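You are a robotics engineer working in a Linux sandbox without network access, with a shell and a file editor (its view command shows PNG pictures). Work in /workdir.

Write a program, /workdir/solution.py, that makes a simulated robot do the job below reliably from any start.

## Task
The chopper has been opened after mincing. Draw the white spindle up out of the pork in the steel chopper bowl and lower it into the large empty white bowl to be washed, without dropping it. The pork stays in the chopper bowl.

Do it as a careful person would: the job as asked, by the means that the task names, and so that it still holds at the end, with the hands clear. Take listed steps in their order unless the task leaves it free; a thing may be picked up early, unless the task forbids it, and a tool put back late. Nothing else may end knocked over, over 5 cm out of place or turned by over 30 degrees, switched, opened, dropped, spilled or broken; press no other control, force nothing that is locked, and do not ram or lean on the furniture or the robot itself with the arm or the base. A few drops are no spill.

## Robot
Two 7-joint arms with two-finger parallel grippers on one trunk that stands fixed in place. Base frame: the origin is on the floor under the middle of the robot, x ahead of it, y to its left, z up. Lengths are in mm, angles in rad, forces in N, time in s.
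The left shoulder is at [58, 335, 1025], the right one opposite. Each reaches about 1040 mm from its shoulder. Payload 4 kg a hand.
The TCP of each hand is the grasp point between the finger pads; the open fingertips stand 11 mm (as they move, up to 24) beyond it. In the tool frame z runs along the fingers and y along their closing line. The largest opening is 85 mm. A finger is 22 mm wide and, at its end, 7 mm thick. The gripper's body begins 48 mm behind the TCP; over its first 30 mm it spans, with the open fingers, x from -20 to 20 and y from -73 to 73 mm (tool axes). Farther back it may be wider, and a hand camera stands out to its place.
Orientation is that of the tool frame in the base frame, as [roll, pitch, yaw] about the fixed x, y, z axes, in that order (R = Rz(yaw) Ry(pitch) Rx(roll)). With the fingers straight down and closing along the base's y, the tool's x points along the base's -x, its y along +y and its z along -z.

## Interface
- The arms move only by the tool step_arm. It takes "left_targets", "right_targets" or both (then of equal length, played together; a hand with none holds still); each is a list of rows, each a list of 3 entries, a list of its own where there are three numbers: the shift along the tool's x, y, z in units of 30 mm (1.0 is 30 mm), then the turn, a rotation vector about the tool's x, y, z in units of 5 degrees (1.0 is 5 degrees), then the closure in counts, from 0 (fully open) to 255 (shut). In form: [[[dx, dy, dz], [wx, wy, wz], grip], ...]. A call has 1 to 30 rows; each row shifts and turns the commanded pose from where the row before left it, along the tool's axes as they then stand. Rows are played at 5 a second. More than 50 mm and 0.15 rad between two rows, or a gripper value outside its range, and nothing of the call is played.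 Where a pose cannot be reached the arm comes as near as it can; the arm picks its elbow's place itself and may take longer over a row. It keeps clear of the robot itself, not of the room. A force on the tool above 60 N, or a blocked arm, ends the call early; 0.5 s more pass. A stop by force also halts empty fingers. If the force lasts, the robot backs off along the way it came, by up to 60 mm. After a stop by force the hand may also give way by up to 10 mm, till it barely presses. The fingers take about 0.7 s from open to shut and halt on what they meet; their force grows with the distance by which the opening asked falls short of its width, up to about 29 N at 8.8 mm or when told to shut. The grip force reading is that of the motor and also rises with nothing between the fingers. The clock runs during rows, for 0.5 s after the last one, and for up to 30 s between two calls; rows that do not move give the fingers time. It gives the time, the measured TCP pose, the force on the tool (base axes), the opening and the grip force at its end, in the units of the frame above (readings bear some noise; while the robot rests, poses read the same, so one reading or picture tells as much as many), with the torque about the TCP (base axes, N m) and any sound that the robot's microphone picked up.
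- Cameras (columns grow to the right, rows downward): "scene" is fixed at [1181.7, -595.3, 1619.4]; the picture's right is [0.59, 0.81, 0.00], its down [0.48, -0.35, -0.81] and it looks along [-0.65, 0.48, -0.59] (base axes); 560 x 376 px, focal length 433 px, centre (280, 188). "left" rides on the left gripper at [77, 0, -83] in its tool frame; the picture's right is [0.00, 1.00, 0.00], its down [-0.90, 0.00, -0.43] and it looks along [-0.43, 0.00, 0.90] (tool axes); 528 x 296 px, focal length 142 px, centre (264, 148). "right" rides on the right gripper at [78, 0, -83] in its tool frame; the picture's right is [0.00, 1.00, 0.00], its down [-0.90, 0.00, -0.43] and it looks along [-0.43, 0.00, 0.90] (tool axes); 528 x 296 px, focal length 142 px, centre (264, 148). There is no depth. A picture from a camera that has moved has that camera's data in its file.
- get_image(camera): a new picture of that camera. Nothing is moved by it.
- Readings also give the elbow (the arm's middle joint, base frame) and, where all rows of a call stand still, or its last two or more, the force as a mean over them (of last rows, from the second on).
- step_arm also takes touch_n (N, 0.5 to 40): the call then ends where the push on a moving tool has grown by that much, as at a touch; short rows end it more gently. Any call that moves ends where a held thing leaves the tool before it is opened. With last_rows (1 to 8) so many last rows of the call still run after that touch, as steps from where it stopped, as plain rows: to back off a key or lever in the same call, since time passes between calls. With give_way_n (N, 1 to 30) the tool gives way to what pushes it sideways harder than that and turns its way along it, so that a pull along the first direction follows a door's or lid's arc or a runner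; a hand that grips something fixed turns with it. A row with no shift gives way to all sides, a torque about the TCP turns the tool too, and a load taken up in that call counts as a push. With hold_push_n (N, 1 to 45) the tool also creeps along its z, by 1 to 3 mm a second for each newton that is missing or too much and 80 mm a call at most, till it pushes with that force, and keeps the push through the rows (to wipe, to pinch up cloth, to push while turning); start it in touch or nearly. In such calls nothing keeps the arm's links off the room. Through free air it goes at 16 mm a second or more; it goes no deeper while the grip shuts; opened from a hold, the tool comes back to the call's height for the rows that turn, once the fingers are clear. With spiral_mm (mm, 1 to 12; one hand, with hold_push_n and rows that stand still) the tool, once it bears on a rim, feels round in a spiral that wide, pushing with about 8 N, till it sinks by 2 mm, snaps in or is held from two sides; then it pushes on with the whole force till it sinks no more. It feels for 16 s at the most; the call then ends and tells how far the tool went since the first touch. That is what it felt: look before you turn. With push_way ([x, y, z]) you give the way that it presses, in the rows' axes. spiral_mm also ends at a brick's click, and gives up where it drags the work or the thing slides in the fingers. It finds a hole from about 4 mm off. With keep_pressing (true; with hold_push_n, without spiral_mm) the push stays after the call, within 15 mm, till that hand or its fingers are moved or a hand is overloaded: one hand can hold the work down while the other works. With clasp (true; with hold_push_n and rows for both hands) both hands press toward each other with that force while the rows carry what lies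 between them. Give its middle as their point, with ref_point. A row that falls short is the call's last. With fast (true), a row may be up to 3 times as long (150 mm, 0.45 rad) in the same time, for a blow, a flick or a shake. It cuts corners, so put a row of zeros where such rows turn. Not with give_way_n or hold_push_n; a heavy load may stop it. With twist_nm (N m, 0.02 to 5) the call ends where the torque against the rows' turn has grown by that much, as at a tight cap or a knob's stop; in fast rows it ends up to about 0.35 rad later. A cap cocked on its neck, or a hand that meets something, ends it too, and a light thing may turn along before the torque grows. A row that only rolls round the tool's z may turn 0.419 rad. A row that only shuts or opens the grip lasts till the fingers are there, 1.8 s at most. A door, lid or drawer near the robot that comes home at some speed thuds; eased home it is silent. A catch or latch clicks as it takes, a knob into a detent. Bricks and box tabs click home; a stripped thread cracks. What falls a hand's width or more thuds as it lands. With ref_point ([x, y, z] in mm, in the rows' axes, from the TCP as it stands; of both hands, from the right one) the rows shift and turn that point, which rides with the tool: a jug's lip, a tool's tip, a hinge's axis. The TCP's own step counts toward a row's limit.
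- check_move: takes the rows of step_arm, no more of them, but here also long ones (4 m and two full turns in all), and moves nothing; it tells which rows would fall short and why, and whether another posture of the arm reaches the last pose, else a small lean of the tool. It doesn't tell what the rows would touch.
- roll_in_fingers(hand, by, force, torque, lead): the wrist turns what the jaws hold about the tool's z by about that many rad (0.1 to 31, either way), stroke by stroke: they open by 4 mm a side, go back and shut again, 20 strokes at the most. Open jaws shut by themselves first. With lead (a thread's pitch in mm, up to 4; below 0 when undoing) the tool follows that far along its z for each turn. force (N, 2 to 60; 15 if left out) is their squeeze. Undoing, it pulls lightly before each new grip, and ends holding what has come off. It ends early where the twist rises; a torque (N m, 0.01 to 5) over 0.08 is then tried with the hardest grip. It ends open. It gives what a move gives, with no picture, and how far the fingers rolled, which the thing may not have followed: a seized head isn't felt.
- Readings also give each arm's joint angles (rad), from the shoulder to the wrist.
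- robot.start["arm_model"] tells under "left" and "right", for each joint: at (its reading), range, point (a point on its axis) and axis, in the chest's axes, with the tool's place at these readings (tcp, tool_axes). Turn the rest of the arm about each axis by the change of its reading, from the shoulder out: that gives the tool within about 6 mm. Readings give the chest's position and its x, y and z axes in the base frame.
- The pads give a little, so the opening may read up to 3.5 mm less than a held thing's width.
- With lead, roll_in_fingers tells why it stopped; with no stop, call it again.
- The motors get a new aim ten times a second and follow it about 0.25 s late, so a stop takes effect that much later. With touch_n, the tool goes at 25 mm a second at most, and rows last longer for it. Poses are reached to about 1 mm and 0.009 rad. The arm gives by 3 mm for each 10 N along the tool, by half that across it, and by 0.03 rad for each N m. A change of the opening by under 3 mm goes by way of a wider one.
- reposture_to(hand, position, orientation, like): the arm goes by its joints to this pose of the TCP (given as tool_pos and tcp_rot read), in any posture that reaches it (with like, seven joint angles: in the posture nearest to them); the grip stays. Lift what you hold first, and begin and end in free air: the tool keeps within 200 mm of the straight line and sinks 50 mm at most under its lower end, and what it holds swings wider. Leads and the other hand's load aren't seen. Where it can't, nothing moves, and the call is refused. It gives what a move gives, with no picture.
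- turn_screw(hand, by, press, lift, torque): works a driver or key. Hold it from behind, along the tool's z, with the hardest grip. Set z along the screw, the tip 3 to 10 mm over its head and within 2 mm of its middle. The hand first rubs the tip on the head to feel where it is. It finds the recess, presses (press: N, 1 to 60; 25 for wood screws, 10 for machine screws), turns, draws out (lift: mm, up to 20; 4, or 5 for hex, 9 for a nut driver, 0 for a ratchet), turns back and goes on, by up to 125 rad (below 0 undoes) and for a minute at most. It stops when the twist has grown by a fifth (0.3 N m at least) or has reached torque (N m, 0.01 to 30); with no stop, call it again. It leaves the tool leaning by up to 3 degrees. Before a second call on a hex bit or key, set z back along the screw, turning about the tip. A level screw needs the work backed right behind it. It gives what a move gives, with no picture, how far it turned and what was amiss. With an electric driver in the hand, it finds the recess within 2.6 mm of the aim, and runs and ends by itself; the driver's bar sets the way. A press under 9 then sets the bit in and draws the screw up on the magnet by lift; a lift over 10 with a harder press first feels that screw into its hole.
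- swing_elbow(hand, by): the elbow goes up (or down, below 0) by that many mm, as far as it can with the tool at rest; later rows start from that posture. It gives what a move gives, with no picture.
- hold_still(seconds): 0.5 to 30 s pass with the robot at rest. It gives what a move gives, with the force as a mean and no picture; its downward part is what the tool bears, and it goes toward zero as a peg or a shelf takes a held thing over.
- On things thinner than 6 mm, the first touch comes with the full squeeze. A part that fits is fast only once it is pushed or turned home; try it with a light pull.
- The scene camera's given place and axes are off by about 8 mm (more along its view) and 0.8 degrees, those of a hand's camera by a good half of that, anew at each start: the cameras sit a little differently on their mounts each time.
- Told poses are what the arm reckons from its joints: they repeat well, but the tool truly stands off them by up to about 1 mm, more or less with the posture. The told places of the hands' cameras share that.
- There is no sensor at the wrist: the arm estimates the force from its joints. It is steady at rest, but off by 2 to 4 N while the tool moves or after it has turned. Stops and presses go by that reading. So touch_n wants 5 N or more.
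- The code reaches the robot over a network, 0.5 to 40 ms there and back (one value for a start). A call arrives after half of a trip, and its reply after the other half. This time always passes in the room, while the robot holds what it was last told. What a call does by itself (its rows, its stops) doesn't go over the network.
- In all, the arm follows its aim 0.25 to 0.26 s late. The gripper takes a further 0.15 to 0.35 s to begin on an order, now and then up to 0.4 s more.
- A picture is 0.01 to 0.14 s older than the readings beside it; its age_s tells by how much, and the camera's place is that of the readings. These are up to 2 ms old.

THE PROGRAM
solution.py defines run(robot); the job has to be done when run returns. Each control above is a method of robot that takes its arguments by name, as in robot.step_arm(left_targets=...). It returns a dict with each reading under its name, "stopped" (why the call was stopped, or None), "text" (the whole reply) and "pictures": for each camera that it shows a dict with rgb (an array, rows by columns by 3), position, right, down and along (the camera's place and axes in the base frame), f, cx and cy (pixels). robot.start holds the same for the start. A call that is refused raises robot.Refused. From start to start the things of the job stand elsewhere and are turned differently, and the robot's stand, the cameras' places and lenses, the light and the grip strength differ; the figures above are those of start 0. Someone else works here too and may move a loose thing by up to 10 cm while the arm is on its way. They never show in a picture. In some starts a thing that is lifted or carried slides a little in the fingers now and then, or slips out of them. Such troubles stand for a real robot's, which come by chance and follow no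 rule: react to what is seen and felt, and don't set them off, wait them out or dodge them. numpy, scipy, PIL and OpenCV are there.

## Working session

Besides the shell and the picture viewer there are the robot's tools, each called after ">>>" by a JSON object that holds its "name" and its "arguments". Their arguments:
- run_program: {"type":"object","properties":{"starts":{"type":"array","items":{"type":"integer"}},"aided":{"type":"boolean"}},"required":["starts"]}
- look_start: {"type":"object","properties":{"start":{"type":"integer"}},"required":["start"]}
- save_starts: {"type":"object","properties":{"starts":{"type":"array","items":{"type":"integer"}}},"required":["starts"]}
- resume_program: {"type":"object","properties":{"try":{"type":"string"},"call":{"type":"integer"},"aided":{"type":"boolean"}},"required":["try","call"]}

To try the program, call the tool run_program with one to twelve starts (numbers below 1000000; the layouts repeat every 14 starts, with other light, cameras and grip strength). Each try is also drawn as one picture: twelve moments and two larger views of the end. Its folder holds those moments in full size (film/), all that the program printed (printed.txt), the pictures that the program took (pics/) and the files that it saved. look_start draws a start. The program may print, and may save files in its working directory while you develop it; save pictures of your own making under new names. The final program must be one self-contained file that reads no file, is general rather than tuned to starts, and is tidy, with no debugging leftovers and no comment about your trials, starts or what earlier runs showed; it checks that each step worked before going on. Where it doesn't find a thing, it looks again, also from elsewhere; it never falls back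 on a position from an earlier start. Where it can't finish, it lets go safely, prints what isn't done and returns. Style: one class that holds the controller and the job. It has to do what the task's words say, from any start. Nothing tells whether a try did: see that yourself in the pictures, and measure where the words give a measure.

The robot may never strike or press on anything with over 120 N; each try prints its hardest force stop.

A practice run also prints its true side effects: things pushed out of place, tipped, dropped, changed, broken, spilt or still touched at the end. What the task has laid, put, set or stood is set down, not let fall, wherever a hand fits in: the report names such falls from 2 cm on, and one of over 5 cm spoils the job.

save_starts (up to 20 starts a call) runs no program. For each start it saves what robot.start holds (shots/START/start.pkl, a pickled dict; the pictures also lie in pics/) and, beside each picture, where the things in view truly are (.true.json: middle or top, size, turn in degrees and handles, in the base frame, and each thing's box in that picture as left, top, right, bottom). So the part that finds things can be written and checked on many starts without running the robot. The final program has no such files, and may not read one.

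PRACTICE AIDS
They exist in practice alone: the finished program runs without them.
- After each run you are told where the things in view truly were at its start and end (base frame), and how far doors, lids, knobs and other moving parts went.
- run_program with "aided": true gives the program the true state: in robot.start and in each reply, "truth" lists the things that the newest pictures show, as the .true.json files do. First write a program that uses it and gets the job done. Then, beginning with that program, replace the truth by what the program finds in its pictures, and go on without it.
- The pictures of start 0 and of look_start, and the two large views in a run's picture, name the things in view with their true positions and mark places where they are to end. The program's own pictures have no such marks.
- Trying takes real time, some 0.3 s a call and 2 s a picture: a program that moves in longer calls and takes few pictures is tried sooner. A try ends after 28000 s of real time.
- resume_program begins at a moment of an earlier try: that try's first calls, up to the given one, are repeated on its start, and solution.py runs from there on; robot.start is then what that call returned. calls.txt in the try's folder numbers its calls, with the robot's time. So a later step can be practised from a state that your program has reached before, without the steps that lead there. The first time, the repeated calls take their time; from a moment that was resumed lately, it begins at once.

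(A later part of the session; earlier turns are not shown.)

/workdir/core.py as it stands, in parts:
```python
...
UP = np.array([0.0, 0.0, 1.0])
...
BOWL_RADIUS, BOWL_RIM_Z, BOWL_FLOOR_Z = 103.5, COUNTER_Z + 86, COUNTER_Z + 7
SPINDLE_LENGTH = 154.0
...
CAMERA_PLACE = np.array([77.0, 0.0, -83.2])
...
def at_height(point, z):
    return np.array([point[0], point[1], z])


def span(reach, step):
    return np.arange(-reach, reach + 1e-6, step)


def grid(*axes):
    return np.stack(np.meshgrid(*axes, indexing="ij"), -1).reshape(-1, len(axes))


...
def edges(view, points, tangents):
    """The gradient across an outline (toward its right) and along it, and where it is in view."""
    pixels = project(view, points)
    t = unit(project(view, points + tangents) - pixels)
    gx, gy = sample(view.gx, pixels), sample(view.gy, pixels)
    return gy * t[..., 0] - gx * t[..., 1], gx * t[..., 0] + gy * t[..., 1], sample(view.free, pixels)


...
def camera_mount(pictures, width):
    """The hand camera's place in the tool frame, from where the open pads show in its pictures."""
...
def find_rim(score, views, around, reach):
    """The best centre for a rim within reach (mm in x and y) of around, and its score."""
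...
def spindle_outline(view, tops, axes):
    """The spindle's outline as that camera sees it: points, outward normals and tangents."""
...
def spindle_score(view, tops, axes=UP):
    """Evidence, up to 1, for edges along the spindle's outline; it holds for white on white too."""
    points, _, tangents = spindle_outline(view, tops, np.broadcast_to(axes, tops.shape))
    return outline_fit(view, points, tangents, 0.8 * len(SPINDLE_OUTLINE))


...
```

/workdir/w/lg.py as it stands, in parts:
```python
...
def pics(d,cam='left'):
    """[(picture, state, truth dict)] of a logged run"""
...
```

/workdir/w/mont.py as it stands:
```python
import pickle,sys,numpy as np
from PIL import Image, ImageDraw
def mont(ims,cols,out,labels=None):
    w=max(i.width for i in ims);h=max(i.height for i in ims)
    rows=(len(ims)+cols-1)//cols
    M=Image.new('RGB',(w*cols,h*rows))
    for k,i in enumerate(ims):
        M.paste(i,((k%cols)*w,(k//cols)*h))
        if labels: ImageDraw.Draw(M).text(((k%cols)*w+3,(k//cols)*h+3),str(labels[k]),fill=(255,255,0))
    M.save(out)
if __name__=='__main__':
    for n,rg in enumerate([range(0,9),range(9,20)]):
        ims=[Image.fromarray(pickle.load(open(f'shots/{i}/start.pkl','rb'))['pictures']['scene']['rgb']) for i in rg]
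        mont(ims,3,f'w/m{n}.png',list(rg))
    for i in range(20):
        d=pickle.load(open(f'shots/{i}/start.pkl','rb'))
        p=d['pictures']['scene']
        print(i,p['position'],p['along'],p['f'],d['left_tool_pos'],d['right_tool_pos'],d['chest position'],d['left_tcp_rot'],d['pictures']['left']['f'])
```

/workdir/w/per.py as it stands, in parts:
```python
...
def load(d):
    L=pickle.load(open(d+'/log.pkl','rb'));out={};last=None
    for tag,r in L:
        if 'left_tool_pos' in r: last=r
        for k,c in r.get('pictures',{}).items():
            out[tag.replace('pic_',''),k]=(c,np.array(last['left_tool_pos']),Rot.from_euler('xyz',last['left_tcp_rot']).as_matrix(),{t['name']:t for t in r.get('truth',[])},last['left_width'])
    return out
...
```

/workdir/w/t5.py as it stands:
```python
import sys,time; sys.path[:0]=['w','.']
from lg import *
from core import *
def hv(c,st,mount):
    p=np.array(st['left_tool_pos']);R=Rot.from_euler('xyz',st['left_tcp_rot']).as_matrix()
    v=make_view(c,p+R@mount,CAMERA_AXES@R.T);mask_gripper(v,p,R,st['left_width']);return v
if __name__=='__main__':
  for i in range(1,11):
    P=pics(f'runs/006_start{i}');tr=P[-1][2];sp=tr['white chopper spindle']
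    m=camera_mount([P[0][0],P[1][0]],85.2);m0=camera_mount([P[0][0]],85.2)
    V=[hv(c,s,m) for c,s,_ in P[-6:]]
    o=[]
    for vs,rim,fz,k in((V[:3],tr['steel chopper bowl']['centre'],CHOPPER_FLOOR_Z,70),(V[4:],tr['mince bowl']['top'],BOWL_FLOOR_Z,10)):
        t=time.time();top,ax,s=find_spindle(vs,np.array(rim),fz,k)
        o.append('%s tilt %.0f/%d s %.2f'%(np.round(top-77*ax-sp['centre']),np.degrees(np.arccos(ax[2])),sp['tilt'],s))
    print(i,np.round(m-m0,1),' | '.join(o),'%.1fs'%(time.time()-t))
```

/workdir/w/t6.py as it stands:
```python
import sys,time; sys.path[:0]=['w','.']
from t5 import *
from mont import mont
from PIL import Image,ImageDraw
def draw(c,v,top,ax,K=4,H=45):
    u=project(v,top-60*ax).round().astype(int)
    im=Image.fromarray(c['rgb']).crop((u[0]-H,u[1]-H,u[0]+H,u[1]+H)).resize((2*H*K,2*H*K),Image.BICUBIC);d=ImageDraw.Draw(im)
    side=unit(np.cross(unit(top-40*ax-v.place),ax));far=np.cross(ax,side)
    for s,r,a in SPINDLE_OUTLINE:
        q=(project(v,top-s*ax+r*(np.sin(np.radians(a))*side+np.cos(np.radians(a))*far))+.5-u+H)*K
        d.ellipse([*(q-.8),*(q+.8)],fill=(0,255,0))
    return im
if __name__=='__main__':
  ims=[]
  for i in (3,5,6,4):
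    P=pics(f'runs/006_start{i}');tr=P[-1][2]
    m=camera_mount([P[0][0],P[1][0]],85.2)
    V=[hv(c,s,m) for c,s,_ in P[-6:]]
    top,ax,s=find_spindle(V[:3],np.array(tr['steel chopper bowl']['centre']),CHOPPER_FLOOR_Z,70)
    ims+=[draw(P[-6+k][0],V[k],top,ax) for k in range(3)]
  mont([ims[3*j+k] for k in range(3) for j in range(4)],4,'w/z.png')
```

>>> {"name": "run_program", "arguments": {"starts": [30,31,32,33,34,35,36,37,38,39,40,41]}}

```text
start 30: the program ran to its end; ended at 57 s after 33 calls; force stops 0; side effects: none; picture: runs/008_start30/film.png
truly, at the start (base frame, mm): white chopper spindle middle [781.0, -119.0, 931.0], turned -90.0 degrees; mince bowl top [763.0, 214.0, 857.0], turned 91.0 degrees; steel chopper bowl middle [781.0, -119.0, 916.0], turned -66.0 degrees; large white bowl middle [763.0, 214.0, 893.0], turned 91.0 degrees
truly, at the end (base frame, mm): white chopper spindle middle [761.0, 212.0, 934.0], turned -68.0 degrees; mince bowl top [763.0, 214.0, 857.0], turned 91.0 degrees; large white bowl middle [763.0, 214.0, 893.0], turned 91.0 degrees; steel chopper bowl middle [781.0, -119.0, 916.0], turned -66.0 degrees; yellow gas hose middle [890.0, 403.0, 827.0]
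truly, parts that move: cooker less key slides from 0 (shut) to 2 (open) mm: -0 at the start, -0 to -0 on the way, -0 at the end; cooker more key slides from 0 (shut) to 2 (open) mm: -0 at the start, -0 to -0 on the way, -0 at the end; cooker power key slides from 0 (shut) to 2 (open) mm: -0 at the start, -0 to -0 on the way, -0 at the end; top left drawer unit drawer slides from 0 (shut) to 495 (open) mm: 0 at the start, 0 to 0 on the way, 0 at the end
Done: the spindle stands in the white bowl.

start 31: the program ran to its end; ended at 58 s after 33 calls; force stops 0; side effects: none; picture: runs/008_start31/film.png
truly, at the start (base frame, mm): white chopper spindle middle [781.0, -119.0, 931.0], turned -90.0 degrees; mince bowl top [786.0, 179.0, 857.0], turned 177.0 degrees
truly, at the end (base frame, mm): white chopper spindle middle [788.0, 179.0, 934.0], turned -70.0 degrees; mince bowl top [786.0, 179.0, 857.0], turned 177.0 degrees; large white bowl middle [786.0, 179.0, 893.0], turned 177.0 degrees; steel chopper bowl middle [781.0, -119.0, 916.0], turned -66.0 degrees; yellow gas hose middle [890.0, 403.0, 827.0]
truly, parts that move: top left drawer unit drawer slides from 0 (shut) to 495 (open) mm: 0 at the start, 0 to 0 on the way, 0 at the end; cooker less key slides from 0 (shut) to 2 (open) mm: -0 at the start, -0 to -0 on the way, -0 at the end; cooker more key slides from 0 (shut) to 2 (open) mm: -0 at the start, -0 to -0 on the way, -0 at the end; cooker power key slides from 0 (shut) to 2 (open) mm: -0 at the start, -0 to -0 on the way, -0 at the end
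Done: the spindle stands in the white bowl.

start 32: the program ran to its end; ended at 61 s after 33 calls; force stops 0; side effects: none; picture: runs/008_start32/film.png
truly, at the start (base frame, mm): white chopper spindle middle [781.0, -119.0, 931.0], turned -90.0 degrees; mince bowl top [780.0, 215.0, 857.0], turned 177.0 degrees
truly, at the end (base frame, mm): white chopper spindle middle [782.0, 215.0, 934.0], turned -69.0 degrees; mince bowl top [780.0, 215.0, 857.0], turned 177.0 degrees; large white bowl middle [780.0, 215.0, 893.0], turned 177.0 degrees; steel chopper bowl middle [781.0, -119.0, 916.0], turned -66.0 degrees; yellow gas hose middle [890.0, 403.0, 827.0]
truly, parts that move: cooker less key slides from 0 (shut) to 2 (open) mm: -0 at the start, -0 to -0 on the way, -0 at the end; cooker more key slides from 0 (shut) to 2 (open) mm: -0 at the start, -0 to -0 on the way, -0 at the end; top left drawer unit drawer slides from 0 (shut) to 495 (open) mm: 0 at the start, 0 to 0 on the way, 0 at the end; cooker power key slides from 0 (shut) to 2 (open) mm: -0 at the start, -0 to -0 on the way, -0 at the end
Done: the spindle stands in the white bowl.

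start 33: the program ran to its end; ended at 55 s after 32 calls; force stops 0; side effects: none; picture: runs/008_start33/film.png
truly, at the start (base frame, mm): white chopper spindle middle [781.0, -119.0, 931.0], turned -90.0 degrees; mince bowl top [775.0, 175.0, 857.0], turned -2.0 degrees
truly, at the end (base frame, mm): white chopper spindle middle [777.0, 170.0, 934.0], turned -72.0 degrees; mince bowl top [775.0, 175.0, 857.0], turned -2.0 degrees; large white bowl middle [775.0, 175.0, 893.0], turned -2.0 degrees; steel chopper bowl middle [781.0, -119.0, 916.0], turned -66.0 degrees; yellow gas hose middle [890.0, 403.0, 827.0]
truly, parts that move: top left drawer unit drawer slides from 0 (shut) to 495 (open) mm: 0 at the start, 0 to 0 on the way, 0 at the end; cooker less key slides from 0 (shut) to 2 (open) mm: -0 at the start, -0 to -0 on the way, -0 at the end; cooker more key slides from 0 (shut) to 2 (open) mm: -0 at the start, -0 to -0 on the way, -0 at the end; cooker power key slides from 0 (shut) to 2 (open) mm: -0 at the start, -0 to -0 on the way, -0 at the end
Done: the spindle stands in the white bowl.

start 34: the program ran to its end; ended at 60 s after 33 calls; force stops 0; side effects: none; picture: runs/008_start34/film.png
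truly, at the start (base frame, mm): white chopper spindle middle [781.0, -119.0, 931.0], turned -90.0 degrees; mince bowl top [758.0, 188.0, 857.0], turned -81.0 degrees
truly, at the end (base frame, mm): white chopper spindle middle [758.0, 186.0, 934.0], turned -70.0 degrees; mince bowl top [758.0, 188.0, 857.0], turned -81.0 degrees; large white bowl middle [758.0, 188.0, 893.0], turned -81.0 degrees; steel chopper bowl middle [781.0, -119.0, 916.0], turned -66.0 degrees; yellow gas hose middle [890.0, 403.0, 827.0]
truly, parts that move: top left drawer unit drawer slides from 0 (shut) to 495 (open) mm: 0 at the start, 0 to 0 on the way, 0 at the end; cooker less key slides from 0 (shut) to 2 (open) mm: -0 at the start, -0 to -0 on the way, -0 at the end; cooker more key slides from 0 (shut) to 2 (open) mm: -0 at the start, -0 to -0 on the way, -0 at the end; cooker power key slides from 0 (shut) to 2 (open) mm: -0 at the start, -0 to -0 on the way, -0 at the end
Done: the spindle stands in the white bowl.

start 35: the program ran to its end; ended at 60 s after 33 calls; force stops 0; side effects: none; picture: runs/008_start35/film.png
truly, at the start (base frame, mm): white chopper spindle middle [781.0, -119.0, 931.0], turned -90.0 degrees; mince bowl top [765.0, 165.0, 857.0], turned 89.0 degrees; large white bowl middle [765.0, 165.0, 893.0], turned 89.0 degrees
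truly, at the end (base frame, mm): white chopper spindle middle [763.0, 164.0, 934.0], turned -72.0 degrees; mince bowl top [765.0, 165.0, 857.0], turned 89.0 degrees; large white bowl middle [765.0, 165.0, 893.0], turned 89.0 degrees; steel chopper bowl middle [781.0, -119.0, 916.0], turned -66.0 degrees
truly, parts that move: cooker less key slides from 0 (shut) to 2 (open) mm: -0 at the start, -0 to -0 on the way, -0 at the end; cooker more key slides from 0 (shut) to 2 (open) mm: -0 at the start, -0 to -0 on the way, -0 at the end; cooker power key slides from 0 (shut) to 2 (open) mm: -0 at the start, -0 to -0 on the way, -0 at the end; top left drawer unit drawer slides from 0 (shut) to 495 (open) mm: 0 at the start, 0 to 0 on the way, 0 at the end
Done: the spindle stands in the white bowl.

start 36: the program ran to its end; ended at 59 s after 33 calls; force stops 0; side effects: none; picture: runs/008_start36/film.png
truly, at the start (base frame, mm): white chopper spindle middle [831.0, -169.0, 931.0], turned -90.0 degrees; mince bowl top [892.0, 128.0, 857.0], turned 178.0 degrees
truly, at the end (base frame, mm): white chopper spindle middle [890.0, 131.0, 934.0], turned -72.0 degrees; mince bowl top [892.0, 128.0, 857.0], turned 178.0 degrees; large white bowl middle [892.0, 128.0, 893.0], turned 178.0 degrees; steel chopper bowl middle [831.0, -169.0, 916.0], turned -66.0 degrees; yellow gas hose middle [940.0, 353.0, 827.0]
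truly, parts that move: cooker less key slides from 0 (shut) to 2 (open) mm: -0 at the start, -0 to -0 on the way, -0 at the end; cooker more key slides from 0 (shut) to 2 (open) mm: -0 at the start, -0 to -0 on the way, -0 at the end; cooker power key slides from 0 (shut) to 2 (open) mm: -0 at the start, -0 to -0 on the way, -0 at the end; top left drawer unit drawer slides from 0 (shut) to 495 (open) mm: 0 at the start, 0 to 0 on the way, 0 at the end
Done: the spindle stands in the white bowl.

start 37: the program ran to its end; ended at 58 s after 33 calls; force stops 0; side effects: none; picture: runs/008_start37/film.png
truly, at the start (base frame, mm): white chopper spindle middle [781.0, -119.0, 931.0], turned -90.0 degrees; mince bowl top [849.0, 202.0, 857.0], turned 179.0 degrees
truly, at the end (base frame, mm): white chopper spindle middle [848.0, 204.0, 934.0], turned -67.0 degrees; mince bowl top [849.0, 202.0, 857.0], turned 179.0 degrees; large white bowl middle [849.0, 202.0, 893.0], turned 179.0 degrees; steel chopper bowl middle [781.0, -119.0, 916.0], turned -66.0 degrees; yellow gas hose middle [890.0, 403.0, 827.0]
truly, parts that move: cooker less key slides from 0 (shut) to 2 (open) mm: -0 at the start, -0 to -0 on the way, -0 at the end; cooker more key slides from 0 (shut) to 2 (open) mm: -0 at the start, -0 to -0 on the way, -0 at the end; top left drawer unit drawer slides from 0 (shut) to 495 (open) mm: 0 at the start, 0 to 0 on the way, 0 at the end; cooker power key slides from 0 (shut) to 2 (open) mm: -0 at the start, -0 to -0 on the way, -0 at the end
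Done: the spindle stands in the white bowl.

start 38: the program ran to its end; ended at 60 s after 33 calls; force stops 0; side effects: none; picture: runs/008_start38/film.png
truly, at the start (base frame, mm): white chopper spindle middle [831.0, -69.0, 931.0], turned -90.0 degrees; mince bowl top [807.0, 239.0, 857.0], turned -96.0 degrees
truly, at the end (base frame, mm): white chopper spindle middle [808.0, 239.0, 934.0], turned -68.0 degrees; mince bowl top [807.0, 239.0, 857.0], turned -96.0 degrees; large white bowl middle [807.0, 239.0, 893.0], turned -96.0 degrees; steel chopper bowl middle [831.0, -69.0, 916.0], turned -66.0 degrees
truly, parts that move: cooker less key slides from 0 (shut) to 2 (open) mm: -0 at the start, -0 to -0 on the way, -0 at the end; cooker more key slides from 0 (shut) to 2 (open) mm: -0 at the start, -0 to -0 on the way, -0 at the end; cooker power key slides from 0 (shut) to 2 (open) mm: -0 at the start, -0 to -0 on the way, -0 at the end; top left drawer unit drawer slides from 0 (shut) to 495 (open) mm: 0 at the start, 0 to 0 on the way, 0 at the end
Done: the spindle stands in the white bowl.

start 39: the program ran to its end; ended at 58 s after 32 calls; force stops 0; side effects: none; picture: runs/008_start39/film.png
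truly, at the start (base frame, mm): white chopper spindle middle [781.0, -119.0, 931.0], turned -90.0 degrees; mince bowl top [786.0, 197.0, 857.0], turned -78.0 degrees
truly, at the end (base frame, mm): white chopper spindle middle [784.0, 196.0, 934.0], turned -69.0 degrees; mince bowl top [786.0, 197.0, 857.0], turned -78.0 degrees; large white bowl middle [786.0, 197.0, 893.0], turned -78.0 degrees; steel chopper bowl middle [781.0, -119.0, 916.0], turned -66.0 degrees; yellow gas hose middle [890.0, 404.0, 827.0]
truly, parts that move: cooker less key slides from 0 (shut) to 2 (open) mm: -0 at the start, -0 to -0 on the way, -0 at the end; cooker more key slides from 0 (shut) to 2 (open) mm: -0 at the start, -0 to -0 on the way, -0 at the end; cooker power key slides from 0 (shut) to 2 (open) mm: -0 at the start, -0 to -0 on the way, -0 at the end; top left drawer unit drawer slides from 0 (shut) to 495 (open) mm: 0 at the start, 0 to 0 on the way, 0 at the end
Done: the spindle stands in the white bowl.

start 40: the program ran to its end; ended at 60 s after 33 calls; force stops 0; side effects: none; picture: runs/008_start40/film.png
truly, at the start (base frame, mm): white chopper spindle middle [831.0, -69.0, 931.0], turned -90.0 degrees; mince bowl top [991.0, 232.0, 857.0], turned 179.0 degrees
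truly, at the end (base frame, mm): white chopper spindle middle [990.0, 230.0, 934.0], turned -68.0 degrees; mince bowl top [991.0, 232.0, 857.0], turned 179.0 degrees; large white bowl middle [991.0, 232.0, 893.0], turned 179.0 degrees; steel chopper bowl middle [831.0, -69.0, 916.0], turned -66.0 degrees; yellow gas hose middle [940.0, 453.0, 827.0]; black wire rack middle [1197.0, 171.0, 902.0], turned -89.0 degrees; sponge middle [1218.0, 190.0, 908.0]; white drip tray middle [1190.0, 171.0, 870.0], turned -89.0 degrees; granite stone middle [1129.0, 416.0, 870.0], turned -90.0 degrees
truly, parts that move: cooker less key slides from 0 (shut) to 2 (open) mm: -0 at the start, -0 to -0 on the way, -0 at the end; top left drawer unit drawer slides from 0 (shut) to 495 (open) mm: 0 at the start, 0 to 0 on the way, 0 at the end; cooker more key slides from 0 (shut) to 2 (open) mm: -0 at the start, -0 to -0 on the way, -0 at the end; cooker power key slides from 0 (shut) to 2 (open) mm: -0 at the start, -0 to -0 on the way, -0 at the end
Done: the spindle stands in the white bowl.

start 41: the program ran to its end; ended at 104 s after 65 calls; force stops 0; side effects: none; picture: runs/008_start41/film.png
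truly, at the start (base frame, mm): white chopper spindle middle [781.0, -119.0, 931.0], turned -90.0 degrees; mince bowl top [835.0, 198.0, 857.0], turned 171.0 degrees
truly, at the end (base frame, mm): white chopper spindle middle [831.0, 196.0, 934.0], turned -68.0 degrees; mince bowl top [835.0, 198.0, 857.0], turned 171.0 degrees; steel chopper bowl middle [781.0, -119.0, 916.0], turned -66.0 degrees; large white bowl middle [835.0, 198.0, 893.0], turned 171.0 degrees; cooker less key middle [803.0, -422.0, 910.0], slid to -0.0 (shut 0.0, open 2.0)
truly, parts that move: cooker less key slides from 0 (shut) to 2 (open) mm: -0 at the start, -0 to -0 on the way, -0 at the end; top left drawer unit drawer slides from 0 (shut) to 495 (open) mm: 0 at the start, 0 to 0 on the way, 0 at the end; cooker more key slides from 0 (shut) to 2 (open) mm: -0 at the start, -0 to -0 on the way, -0 at the end; cooker power key slides from 0 (shut) to 2 (open) mm: -0 at the start, -0 to -0 on the way, -0 at the end
Trouble: the spindle is not seen standing in the white bowl
Trouble: the left hand fell short: out of reach
Trouble: the left hand fell short: out of reach
Trouble: the left hand fell short: out of reach
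Not done: the spindle is not stood in the white bowl.
```

View /workdir/runs/008_start41/film.png

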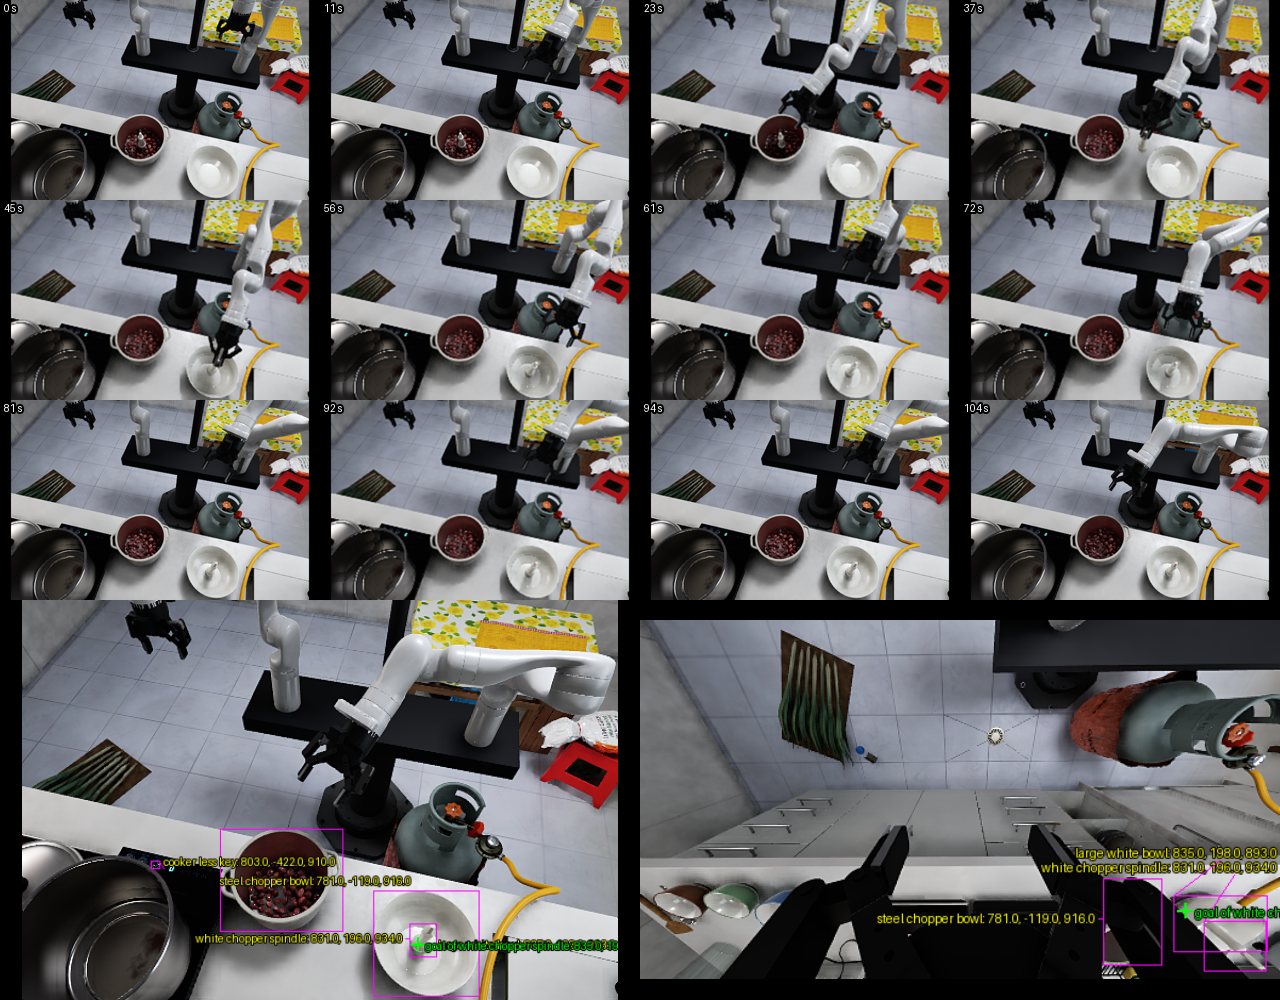

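```bash
cd /workdir && python3 - <<'EOF'
import pickle,numpy as np
L=pickle.load(open('runs/008_start41/log.pkl','rb'))
for i,(n,kw,r) in enumerate(L):
    if i<24: continue
    if n=='get_image': print(i,n,kw['camera']);continue
    print(i,n,len(kw.get('left_targets',[])),r['left_tool_pos'],np.round(r['left_tcp_rot'],2),np.round(r['left_joint angles'],2),r['stopped'])
print(L[0][2]['arm_model']['left']['range'])
EOF
```

```text
24 step_arm 25 [827.0, 196.9, 998.6] [ 3.14 -1.05 -0.17] [ 0.04  0.7  -0.2   1.56 -0.46 -0.18  0.56] stopped in row 22 (left hand): the force on the tool changed by as much as was asked; the commanded pose now lies on the row's line, as far along as the tool got
25 step_arm 2 [827.1, 197.0, 998.6] [ 3.14 -1.05 -0.17] [ 0.04  0.7  -0.2   1.56 -0.46 -0.18  0.56] None
26 step_arm 2 [826.9, 196.9, 998.5] [ 3.14 -1.05 -0.17] [ 0.04  0.7  -0.2   1.56 -0.46 -0.18  0.56] None
27 step_arm 5 [767.8, 207.1, 1033.3] [ 3.14 -1.05 -0.17] [-0.    0.54 -0.24  1.74 -0.45 -0.2   0.53] None
28 step_arm 2 [748.3, 244.4, 1081.4] [ 3.14 -1.04 -0.29] [-0.39  0.49 -0.59  1.72 -0.24 -0.02  0.54] None
29 get_image left
30 step_arm 2 [736.5, 179.9, 1081.0] [ 3.14 -1.05 -0.06] [ 0.63  0.43  0.45  1.76 -0.66 -0.05  0.43] None
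31 get_image left
32 step_arm 2 [697.2, 188.8, 1118.2] [ 3.14 -1.05 -0.06] [ 0.88  0.32  0.73  1.83 -0.67  0.03  0.43] None
33 step_arm 5 [560.3, 123.9, 1200.5] [-3.14 -0.87 -0.4 ] [ 2.25  0.12  2.06  1.76 -0.41  0.59  0.39] None
34 get_image left
35 get_image scene
36 step_arm 8 [746.5, 243.6, 1079.9] [-3.14 -1.05 -0.3 ] [ 2.64 -0.48  2.47  1.77  0.31 -0.04  0.04] None
37 get_image left
38 step_arm 2 [734.3, 178.7, 1081.2] [-3.14 -1.04 -0.07] [ 2.64 -0.78  1.81  1.78 -1.21 -0.91  1.58] None
39 get_image left
40 step_arm 6 [728.6, -17.5, 1095.1] [-3.13 -1.05 -0.75] [ 2.77 -0.98  1.69  1.51 -1.58 -0.56  2.46] None
41 get_image left
42 step_arm 4 [681.9, -90.1, 1093.7] [ 3.14 -1.04 -0.48] [ 3.06 -0.97  1.67  1.56 -1.19 -1.    1.85] None
43 step_arm 2 [649.4, -68.3, 1119.4] [ 3.14 -1.04 -0.48] [ 2.99 -0.89  1.6   1.65 -1.25 -1.02  1.82] None
44 step_arm 7 [559.1, 125.7, 1199.2] [ 3.14 -0.88 -0.39] [ 2.38 -0.75  1.06  1.78 -1.78 -1.22  2.15] None
45 get_image left
46 get_image scene
47 step_arm 8 [746.4, 243.8, 1081.4] [-3.14 -1.04 -0.3 ] [ 2.35 -1.12  1.41  1.77 -1.23 -0.91  2.14] None
48 get_image left
49 step_arm 2 [734.5, 181.0, 1081.0] [ 3.14 -1.06 -0.07] [ 2.62 -1.04  1.49  1.79 -1.06 -1.24  1.71] None
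50 get_image left
51 step_arm 6 [729.2, -17.7, 1094.2] [ 3.14 -1.05 -0.74] [ 2.79 -1.18  1.41  1.51 -1.39 -0.83  2.48] None
52 get_image left
53 step_arm 4 [680.8, -90.9, 1094.1] [ 3.14 -1.05 -0.48] [ 3.06 -1.01  1.62  1.57 -1.15 -1.05  1.85] None
54 step_arm 2 [648.4, -68.4, 1118.8] [ 3.14 -1.05 -0.48] [ 2.99 -0.93  1.55  1.66 -1.21 -1.08  1.83] None
55 step_arm 7 [560.5, 125.2, 1200.2] [ 3.14 -0.87 -0.4 ] [ 2.42 -0.79  1.03  1.76 -1.75 -1.29  2.15] None
56 get_image left
57 get_image scene
58 step_arm 8 [745.7, 243.2, 1080.2] [-3.14 -1.04 -0.3 ] [ 2.36 -1.17  1.35  1.78 -1.2  -0.97  2.16] None
59 get_image left
60 step_arm 2 [735.2, 179.9, 1081.6] [ 3.14 -1.05 -0.06] [ 2.63 -1.09  1.44  1.78 -1.04 -1.3   1.74] None
61 get_image left
62 step_arm 6 [729.6, -16.2, 1093.4] [-3.14 -1.05 -0.74] [ 2.79 -1.22  1.36  1.51 -1.35 -0.88  2.5 ] None
63 get_image left
64 step_arm 4 [680.4, -90.7, 1093.9] [ 3.14 -1.05 -0.48] [ 3.06 -1.04  1.57  1.57 -1.13 -1.09  1.88] None
65 step_arm 2 [647.6, -67.9, 1120.0] [ 3.14 -1.05 -0.48] [ 2.99 -0.97  1.5   1.66 -1.19 -1.12  1.85] None
[[-3.05433, 3.05433], [-2.19911, 2.19911], [-3.05433, 3.05433], [0.03491, 2.53073], [-3.05433, 3.05433], [-2.04204, 2.04204], [-3.05433, 3.05433]]
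```

```bash
cd /workdir && cat > w/t9.py <<'EOF'
import sys; sys.path[:0]=['w','.']
from t6 import *
import glob
ims=[]
for d in sorted(glob.glob('runs/008_start*')):
    L=pickle.load(open(d+'/log.pkl','rb'))
    q=np.array([r['left_joint angles'] for n,k,r in L[2:33] if 'left_joint angles' in r])
    P=pics(d)[:10];m=camera_mount([P[0][0],P[1][0]],85.2)
    V=[hv(c,s,m) for c,s,_ in P]
    b,f=find_rim(bowl_score,V[2:3],np.array([840,50,BOWL_RIM_Z]),(280,550))
    c,f2=find_rim(bowl_score,V[-2:],b,20)
    tops=at_height(c,BOWL_FLOOR_Z+SPINDLE_LENGTH)+grid(span(36,1),span(36,1),[0.])
    S=[spindle_score(v,tops) for v in V[-2:]];k=np.mean(S,0).argmax()
    print(d[-2:],'q1 %.2f..%.2f q2min %.2f'%(q[:,0].min(),q[:,0].max(),q[:,1].min()),np.round(m-CAMERA_PLACE,1),c[:2],'%.2f %.2f'%(f,f2),tops[k][:2],'%.2f %.2f'%(S[0][k],S[1][k]),'single max %.2f %.2f'%(S[0].max(),S[1].max()))
    if d[-2:] in('41','33','30','38'):
        ims+=[draw(P[-2+j][0],V[-2+j],tops[k],UP,K=4,H=40) for j in (0,1)]
mont(ims,4,'w/z.png')
EOF
python3 w/t9.py
```

```text
30 q1 -0.62..1.24 q2min -0.03 [ 4.  -0.5  3.2] [760. 213.] 0.83 0.63 [757. 212.] 0.40 0.21 single max 0.40 0.32
31 q1 -0.47..1.24 q2min -0.02 [ 2.2 -3.   4.5] [786. 180.] 0.88 0.74 [784. 181.] 0.47 0.48 single max 0.48 0.48
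32 q1 -0.57..1.25 q2min -0.02 [2.2 0.5 5.5] [777. 215.] 0.90 0.82 [777. 216.] 0.54 0.42 single max 0.56 0.47
33 q1 -0.41..1.18 q2min -0.02 [-1.2  1.8 12.2] [778. 176.] 0.59 0.56 [776. 172.] 0.40 0.40 single max 0.40 0.43
34 q1 -0.57..1.27 q2min -0.02 [-0.8 -2.5  5.8] [761. 187.] 0.90 0.67 [757. 188.] 0.51 0.50 single max 0.51 0.51
35 q1 -0.45..1.19 q2min -0.02 [ 2.   1.2 -1.8] [764. 164.] 0.66 0.58 [767. 163.] 0.31 0.31 single max 0.32 0.46
36 q1 -0.16..1.11 q2min -0.02 [ 2.2 -1.2  3.2] [894. 130.] 0.84 0.67 [887. 133.] 0.36 0.42 single max 0.36 0.42
37 q1 -0.35..1.26 q2min -0.02 [-4.2 -0.2  4.8] [847. 203.] 0.75 0.74 [845. 205.] 0.36 0.48 single max 0.41 0.48
38 q1 -0.51..1.10 q2min -0.02 [ 0.8 -1.2  2.8] [807. 241.] 0.79 0.64 [806. 240.] 0.53 0.53 single max 0.53 0.53
39 q1 -0.45..1.17 q2min -0.02 [-3.8  2.2 -1.5] [784. 198.] 0.86 0.68 [782. 196.] 0.35 0.35 single max 0.36 0.45
40 q1 -0.20..1.08 q2min -0.02 [-1.  -1.2  7. ] [989. 233.] 0.82 0.85 [990. 229.] 0.39 0.52 single max 0.41 0.54
41 q1 -0.39..1.25 q2min -0.02 [-4.5 -2.2  4.8] [833. 197.] 0.90 0.71 [828. 194.] 0.13 0.26 single max 0.23 0.27
```

View /workdir/w/z.png

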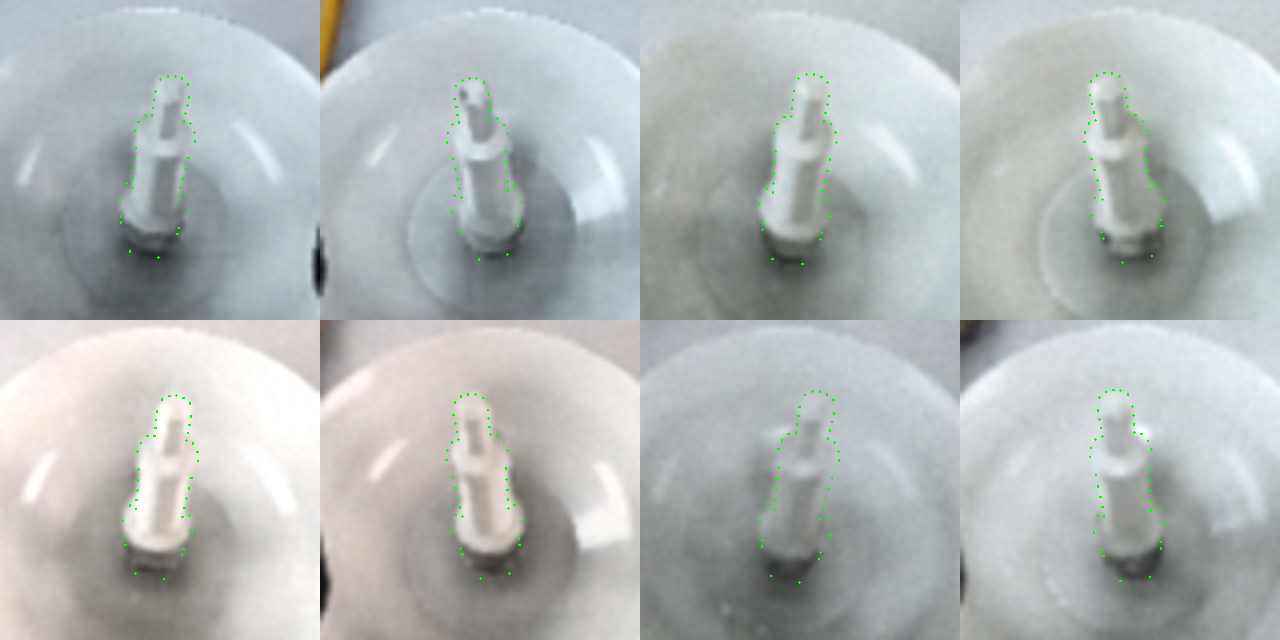

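```bash
cd /workdir && cat > w/t10.py <<'EOF'
import sys; sys.path[:0]=['w','.']
from t6 import *
import glob,core
rows=[];downs=np.arange(-6,166,2.0)
def rad(d): return np.interp(d,[0,30,36,100,114,120,154],[6,6.5,13,12,19,18,17])
POS=[]
for d in sorted(glob.glob('runs/008_start*')):
    P=pics(d)[:10];m=camera_mount([P[0][0],P[1][0]],85.2)
    V=[hv(c,s,m) for c,s,_ in P]
    b,f=find_rim(bowl_score,V[2:3],np.array([840,50,BOWL_RIM_Z]),(280,550))
    c,f2=find_rim(bowl_score,V[-2:],b,20)
    POS.append((d,V[-2:],c))
    tops=at_height(c,BOWL_FLOOR_Z+SPINDLE_LENGTH)+grid(span(36,1),span(36,1),[0.])
    S=[spindle_score(v,tops) for v in V[-2:]];top=tops[np.mean(S,0).argmax()]
    keep=core.SPINDLE_OUTLINE
    core.SPINDLE_OUTLINE=np.array([(dn,rad(dn),a) for dn in downs for a in(140,160,180,200,220)])
    for v in V[-2:]:
        p,o,t=spindle_outline(v,top[None],UP[None])
        rows.append(edges(v,p,t)[0].reshape(-1,5).mean(1))
    core.SPINDLE_OUTLINE=keep
rows=np.array(rows)
for j,dn in enumerate(downs):
    if j%2==0: print(int(dn),'%.1f (%.1f..%.1f)'%(rows[:,j].mean(),rows[:,j].min(),rows[:,j].max()),end=' | ')
pickle.dump(POS,open('w/pos.pkl','wb'))
for i in (0,1,3,5,6,7,9):
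    P=pics(f'runs/007_start{i}')
    print('\n',i,[(k,np.round(s['left_tool_pos']).astype(int).tolist()) for k,(c,s,t) in enumerate(P) if abs(s['left_tool_pos'][2]-1081)<3])
EOF
python3 w/t10.py
```

```text
-6 -2.7 (-6.7..5.0) | -2 -4.7 (-9.3..4.9) | 2 -3.1 (-9.6..0.7) | 6 1.6 (-5.0..5.0) | 10 2.3 (-7.5..9.3) | 14 1.8 (-2.7..5.7) | 18 2.1 (-0.0..4.0) | 22 4.5 (-0.3..10.0) | 26 8.9 (-0.2..16.2) | 30 8.9 (0.8..15.4) | 34 -8.0 (-15.6..4.2) | 38 -2.8 (-7.5..0.6) | 42 0.3 (-6.4..4.2) | 46 1.2 (-7.1..4.8) | 50 1.3 (-3.9..5.5) | 54 1.5 (-1.3..4.9) | 58 1.9 (-0.3..4.5) | 62 2.2 (-0.1..4.7) | 66 2.3 (0.0..5.1) | 70 2.3 (0.2..5.7) | 74 2.2 (-0.1..6.1) | 78 2.1 (-0.4..6.4) | 82 2.0 (-0.3..6.4) | 86 1.9 (-1.2..5.9) | 90 1.7 (-2.5..5.4) | 94 1.8 (-3.4..5.9) | 98 2.0 (-3.4..7.9) | 102 1.0 (-2.9..6.6) | 106 -8.2 (-22.5..1.4) | 110 -20.1 (-34.0..0.7) | 114 -14.9 (-35.6..-8.1) | 118 -13.1 (-33.3..-7.0) | 122 -10.7 (-26.9..-4.8) | 126 -8.6 (-30.5..-1.2) | 130 -7.4 (-33.2..1.9) | 134 -6.1 (-29.1..4.7) | 138 -4.7 (-22.9..6.6) | 142 -2.6 (-19.8..8.0) | 146 -0.1 (-24.0..9.9) | 150 2.2 (-22.5..10.9) | 154 4.0 (-15.6..10.9) | 158 5.2 (-6.6..9.4) | 162 5.8 (-4.0..9.3) | 
 0 [(7, [733, 247, 1080]), (8, [721, 180, 1081]), (14, [739, 244, 1081]), (15, [726, 181, 1080])]

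 1 [(7, [704, 298, 1082]), (8, [699, 236, 1080]), (14, [708, 304, 1080]), (15, [701, 240, 1082])]

 3 [(7, [700, 228, 1081]), (8, [686, 165, 1081]), (14, [702, 229, 1081]), (15, [690, 165, 1081])]

 5 [(7, [693, 224, 1080]), (8, [680, 160, 1082]), (12, [692, 225, 1080]), (13, [678, 160, 1081]), (17, [694, 225, 1080]), (18, [679, 162, 1081])]

 6 [(7, [674, 239, 1080]), (8, [660, 177, 1082]), (14, [678, 237, 1081]), (15, [664, 174, 1081])]

 7 [(7, [684, 218, 1081]), (8, [668, 154, 1080]), (14, [685, 216, 1081]), (15, [669, 153, 1081]), (21, [683, 218, 1080]), (22, [670, 156, 1081])]

 9 [(7, [768, 249, 1082]), (8, [755, 186, 1080]), (14, [766, 247, 1081]), (15, [756, 185, 1082]), (21, [767, 250, 1082]), (22, [757, 185, 1081])]
```

```bash
cd /workdir && cat > w/t11.py <<'EOF'
import sys,os; sys.path[:0]=['w','.']
from t6 import *
import core
POS=pickle.load(open('w/pos.pkl','rb'))
if not os.path.exists('w/neg.pkl'):
    NEG=[]
    for i,ks in((0,[7]),(1,[7]),(3,[7]),(5,[7,12]),(6,[7]),(7,[7,14]),(9,[7,14])):
        P=pics(f'runs/007_start{i}');m=camera_mount([P[0][0],P[1][0]],85.2)
        for k in ks:
            V=[hv(c,s,m) for c,s,_ in P[k:k+2]]
            NEG.append((f'neg{i}',V,find_rim(bowl_score,V,at_height(P[k][2]['mince bowl']['top'],BOWL_RIM_Z),20)[0]))
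    for i in(0,1,3,6):
        P=pics(f'runs/007_start{i}');m=camera_mount([P[0][0],P[1][0]],85.2);k=14
        V=[hv(c,s,m) for c,s,_ in P[k:k+2]]
        NEG.append((f'pos{i}',V,find_rim(bowl_score,V,at_height(P[k][2]['mince bowl']['top'],BOWL_RIM_Z),20)[0]))
    pickle.dump(NEG,open('w/neg.pkl','wb'))
NEG=pickle.load(open('w/neg.pkl','rb'))
LEDGES=np.array([(dn,r,a) for dn,r,As in((35,13,(150,180,210)),(112,19,(130,155,180,205,230)),(119,19,(130,155,180,205,230))) for a in As])
def ledge(v,tops):
    keep=core.SPINDLE_OUTLINE;core.SPINDLE_OUTLINE=LEDGES
    p,o,t=spindle_outline(v,tops,np.broadcast_to(UP,tops.shape));core.SPINDLE_OUTLINE=keep
    return np.tanh(-edges(v,p,t)[0]/12).mean(1)
for d,V,c in POS+NEG:
    tops=at_height(c,BOWL_FLOOR_Z+SPINDLE_LENGTH)+grid(span(36,1),span(36,1),[0.])
    A=np.mean([spindle_score(v,tops) for v in V],0);B=np.mean([ledge(v,tops) for v in V],0)
    k=(A+B).argmax();print(d[-4:],'old %.2f  new %.2f (%.2f %.2f)'%(A.max(),(A[k]+B[k])/2,A[k],B[k]))
EOF
python3 w/t11.py
```

```text
rt30 old 0.31  new 0.53 (0.29 0.77)
rt31 old 0.48  new 0.59 (0.45 0.74)
rt32 old 0.48  new 0.58 (0.39 0.77)
rt33 old 0.40  new 0.59 (0.34 0.84)
rt34 old 0.50  new 0.61 (0.43 0.80)
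rt35 old 0.31  new 0.56 (0.30 0.81)
rt36 old 0.39  new 0.56 (0.33 0.78)
rt37 old 0.42  new 0.60 (0.37 0.83)
rt38 old 0.53  new 0.61 (0.42 0.80)
rt39 old 0.35  new 0.53 (0.27 0.80)
rt40 old 0.45  new 0.61 (0.45 0.77)
rt41 old 0.20  new 0.45 (0.13 0.76)
neg0 old 0.09  new 0.11 (-0.04 0.26)
neg1 old 0.09  new 0.09 (0.04 0.13)
neg3 old 0.07  new 0.10 (0.03 0.17)
neg5 old 0.07  new 0.09 (0.05 0.13)
neg5 old 0.09  new 0.09 (0.03 0.15)
neg6 old 0.05  new 0.10 (0.03 0.18)
neg7 old 0.07  new 0.08 (0.04 0.13)
neg7 old 0.06  new 0.08 (0.02 0.14)
neg9 old 0.13  new 0.37 (0.03 0.71)
neg9 old 0.15  new 0.38 (0.02 0.73)
pos0 old 0.32  new 0.50 (0.26 0.75)
pos1 old 0.54  new 0.66 (0.52 0.81)
pos3 old 0.47  new 0.64 (0.43 0.84)
pos6 old 0.35  new 0.54 (0.28 0.80)
```

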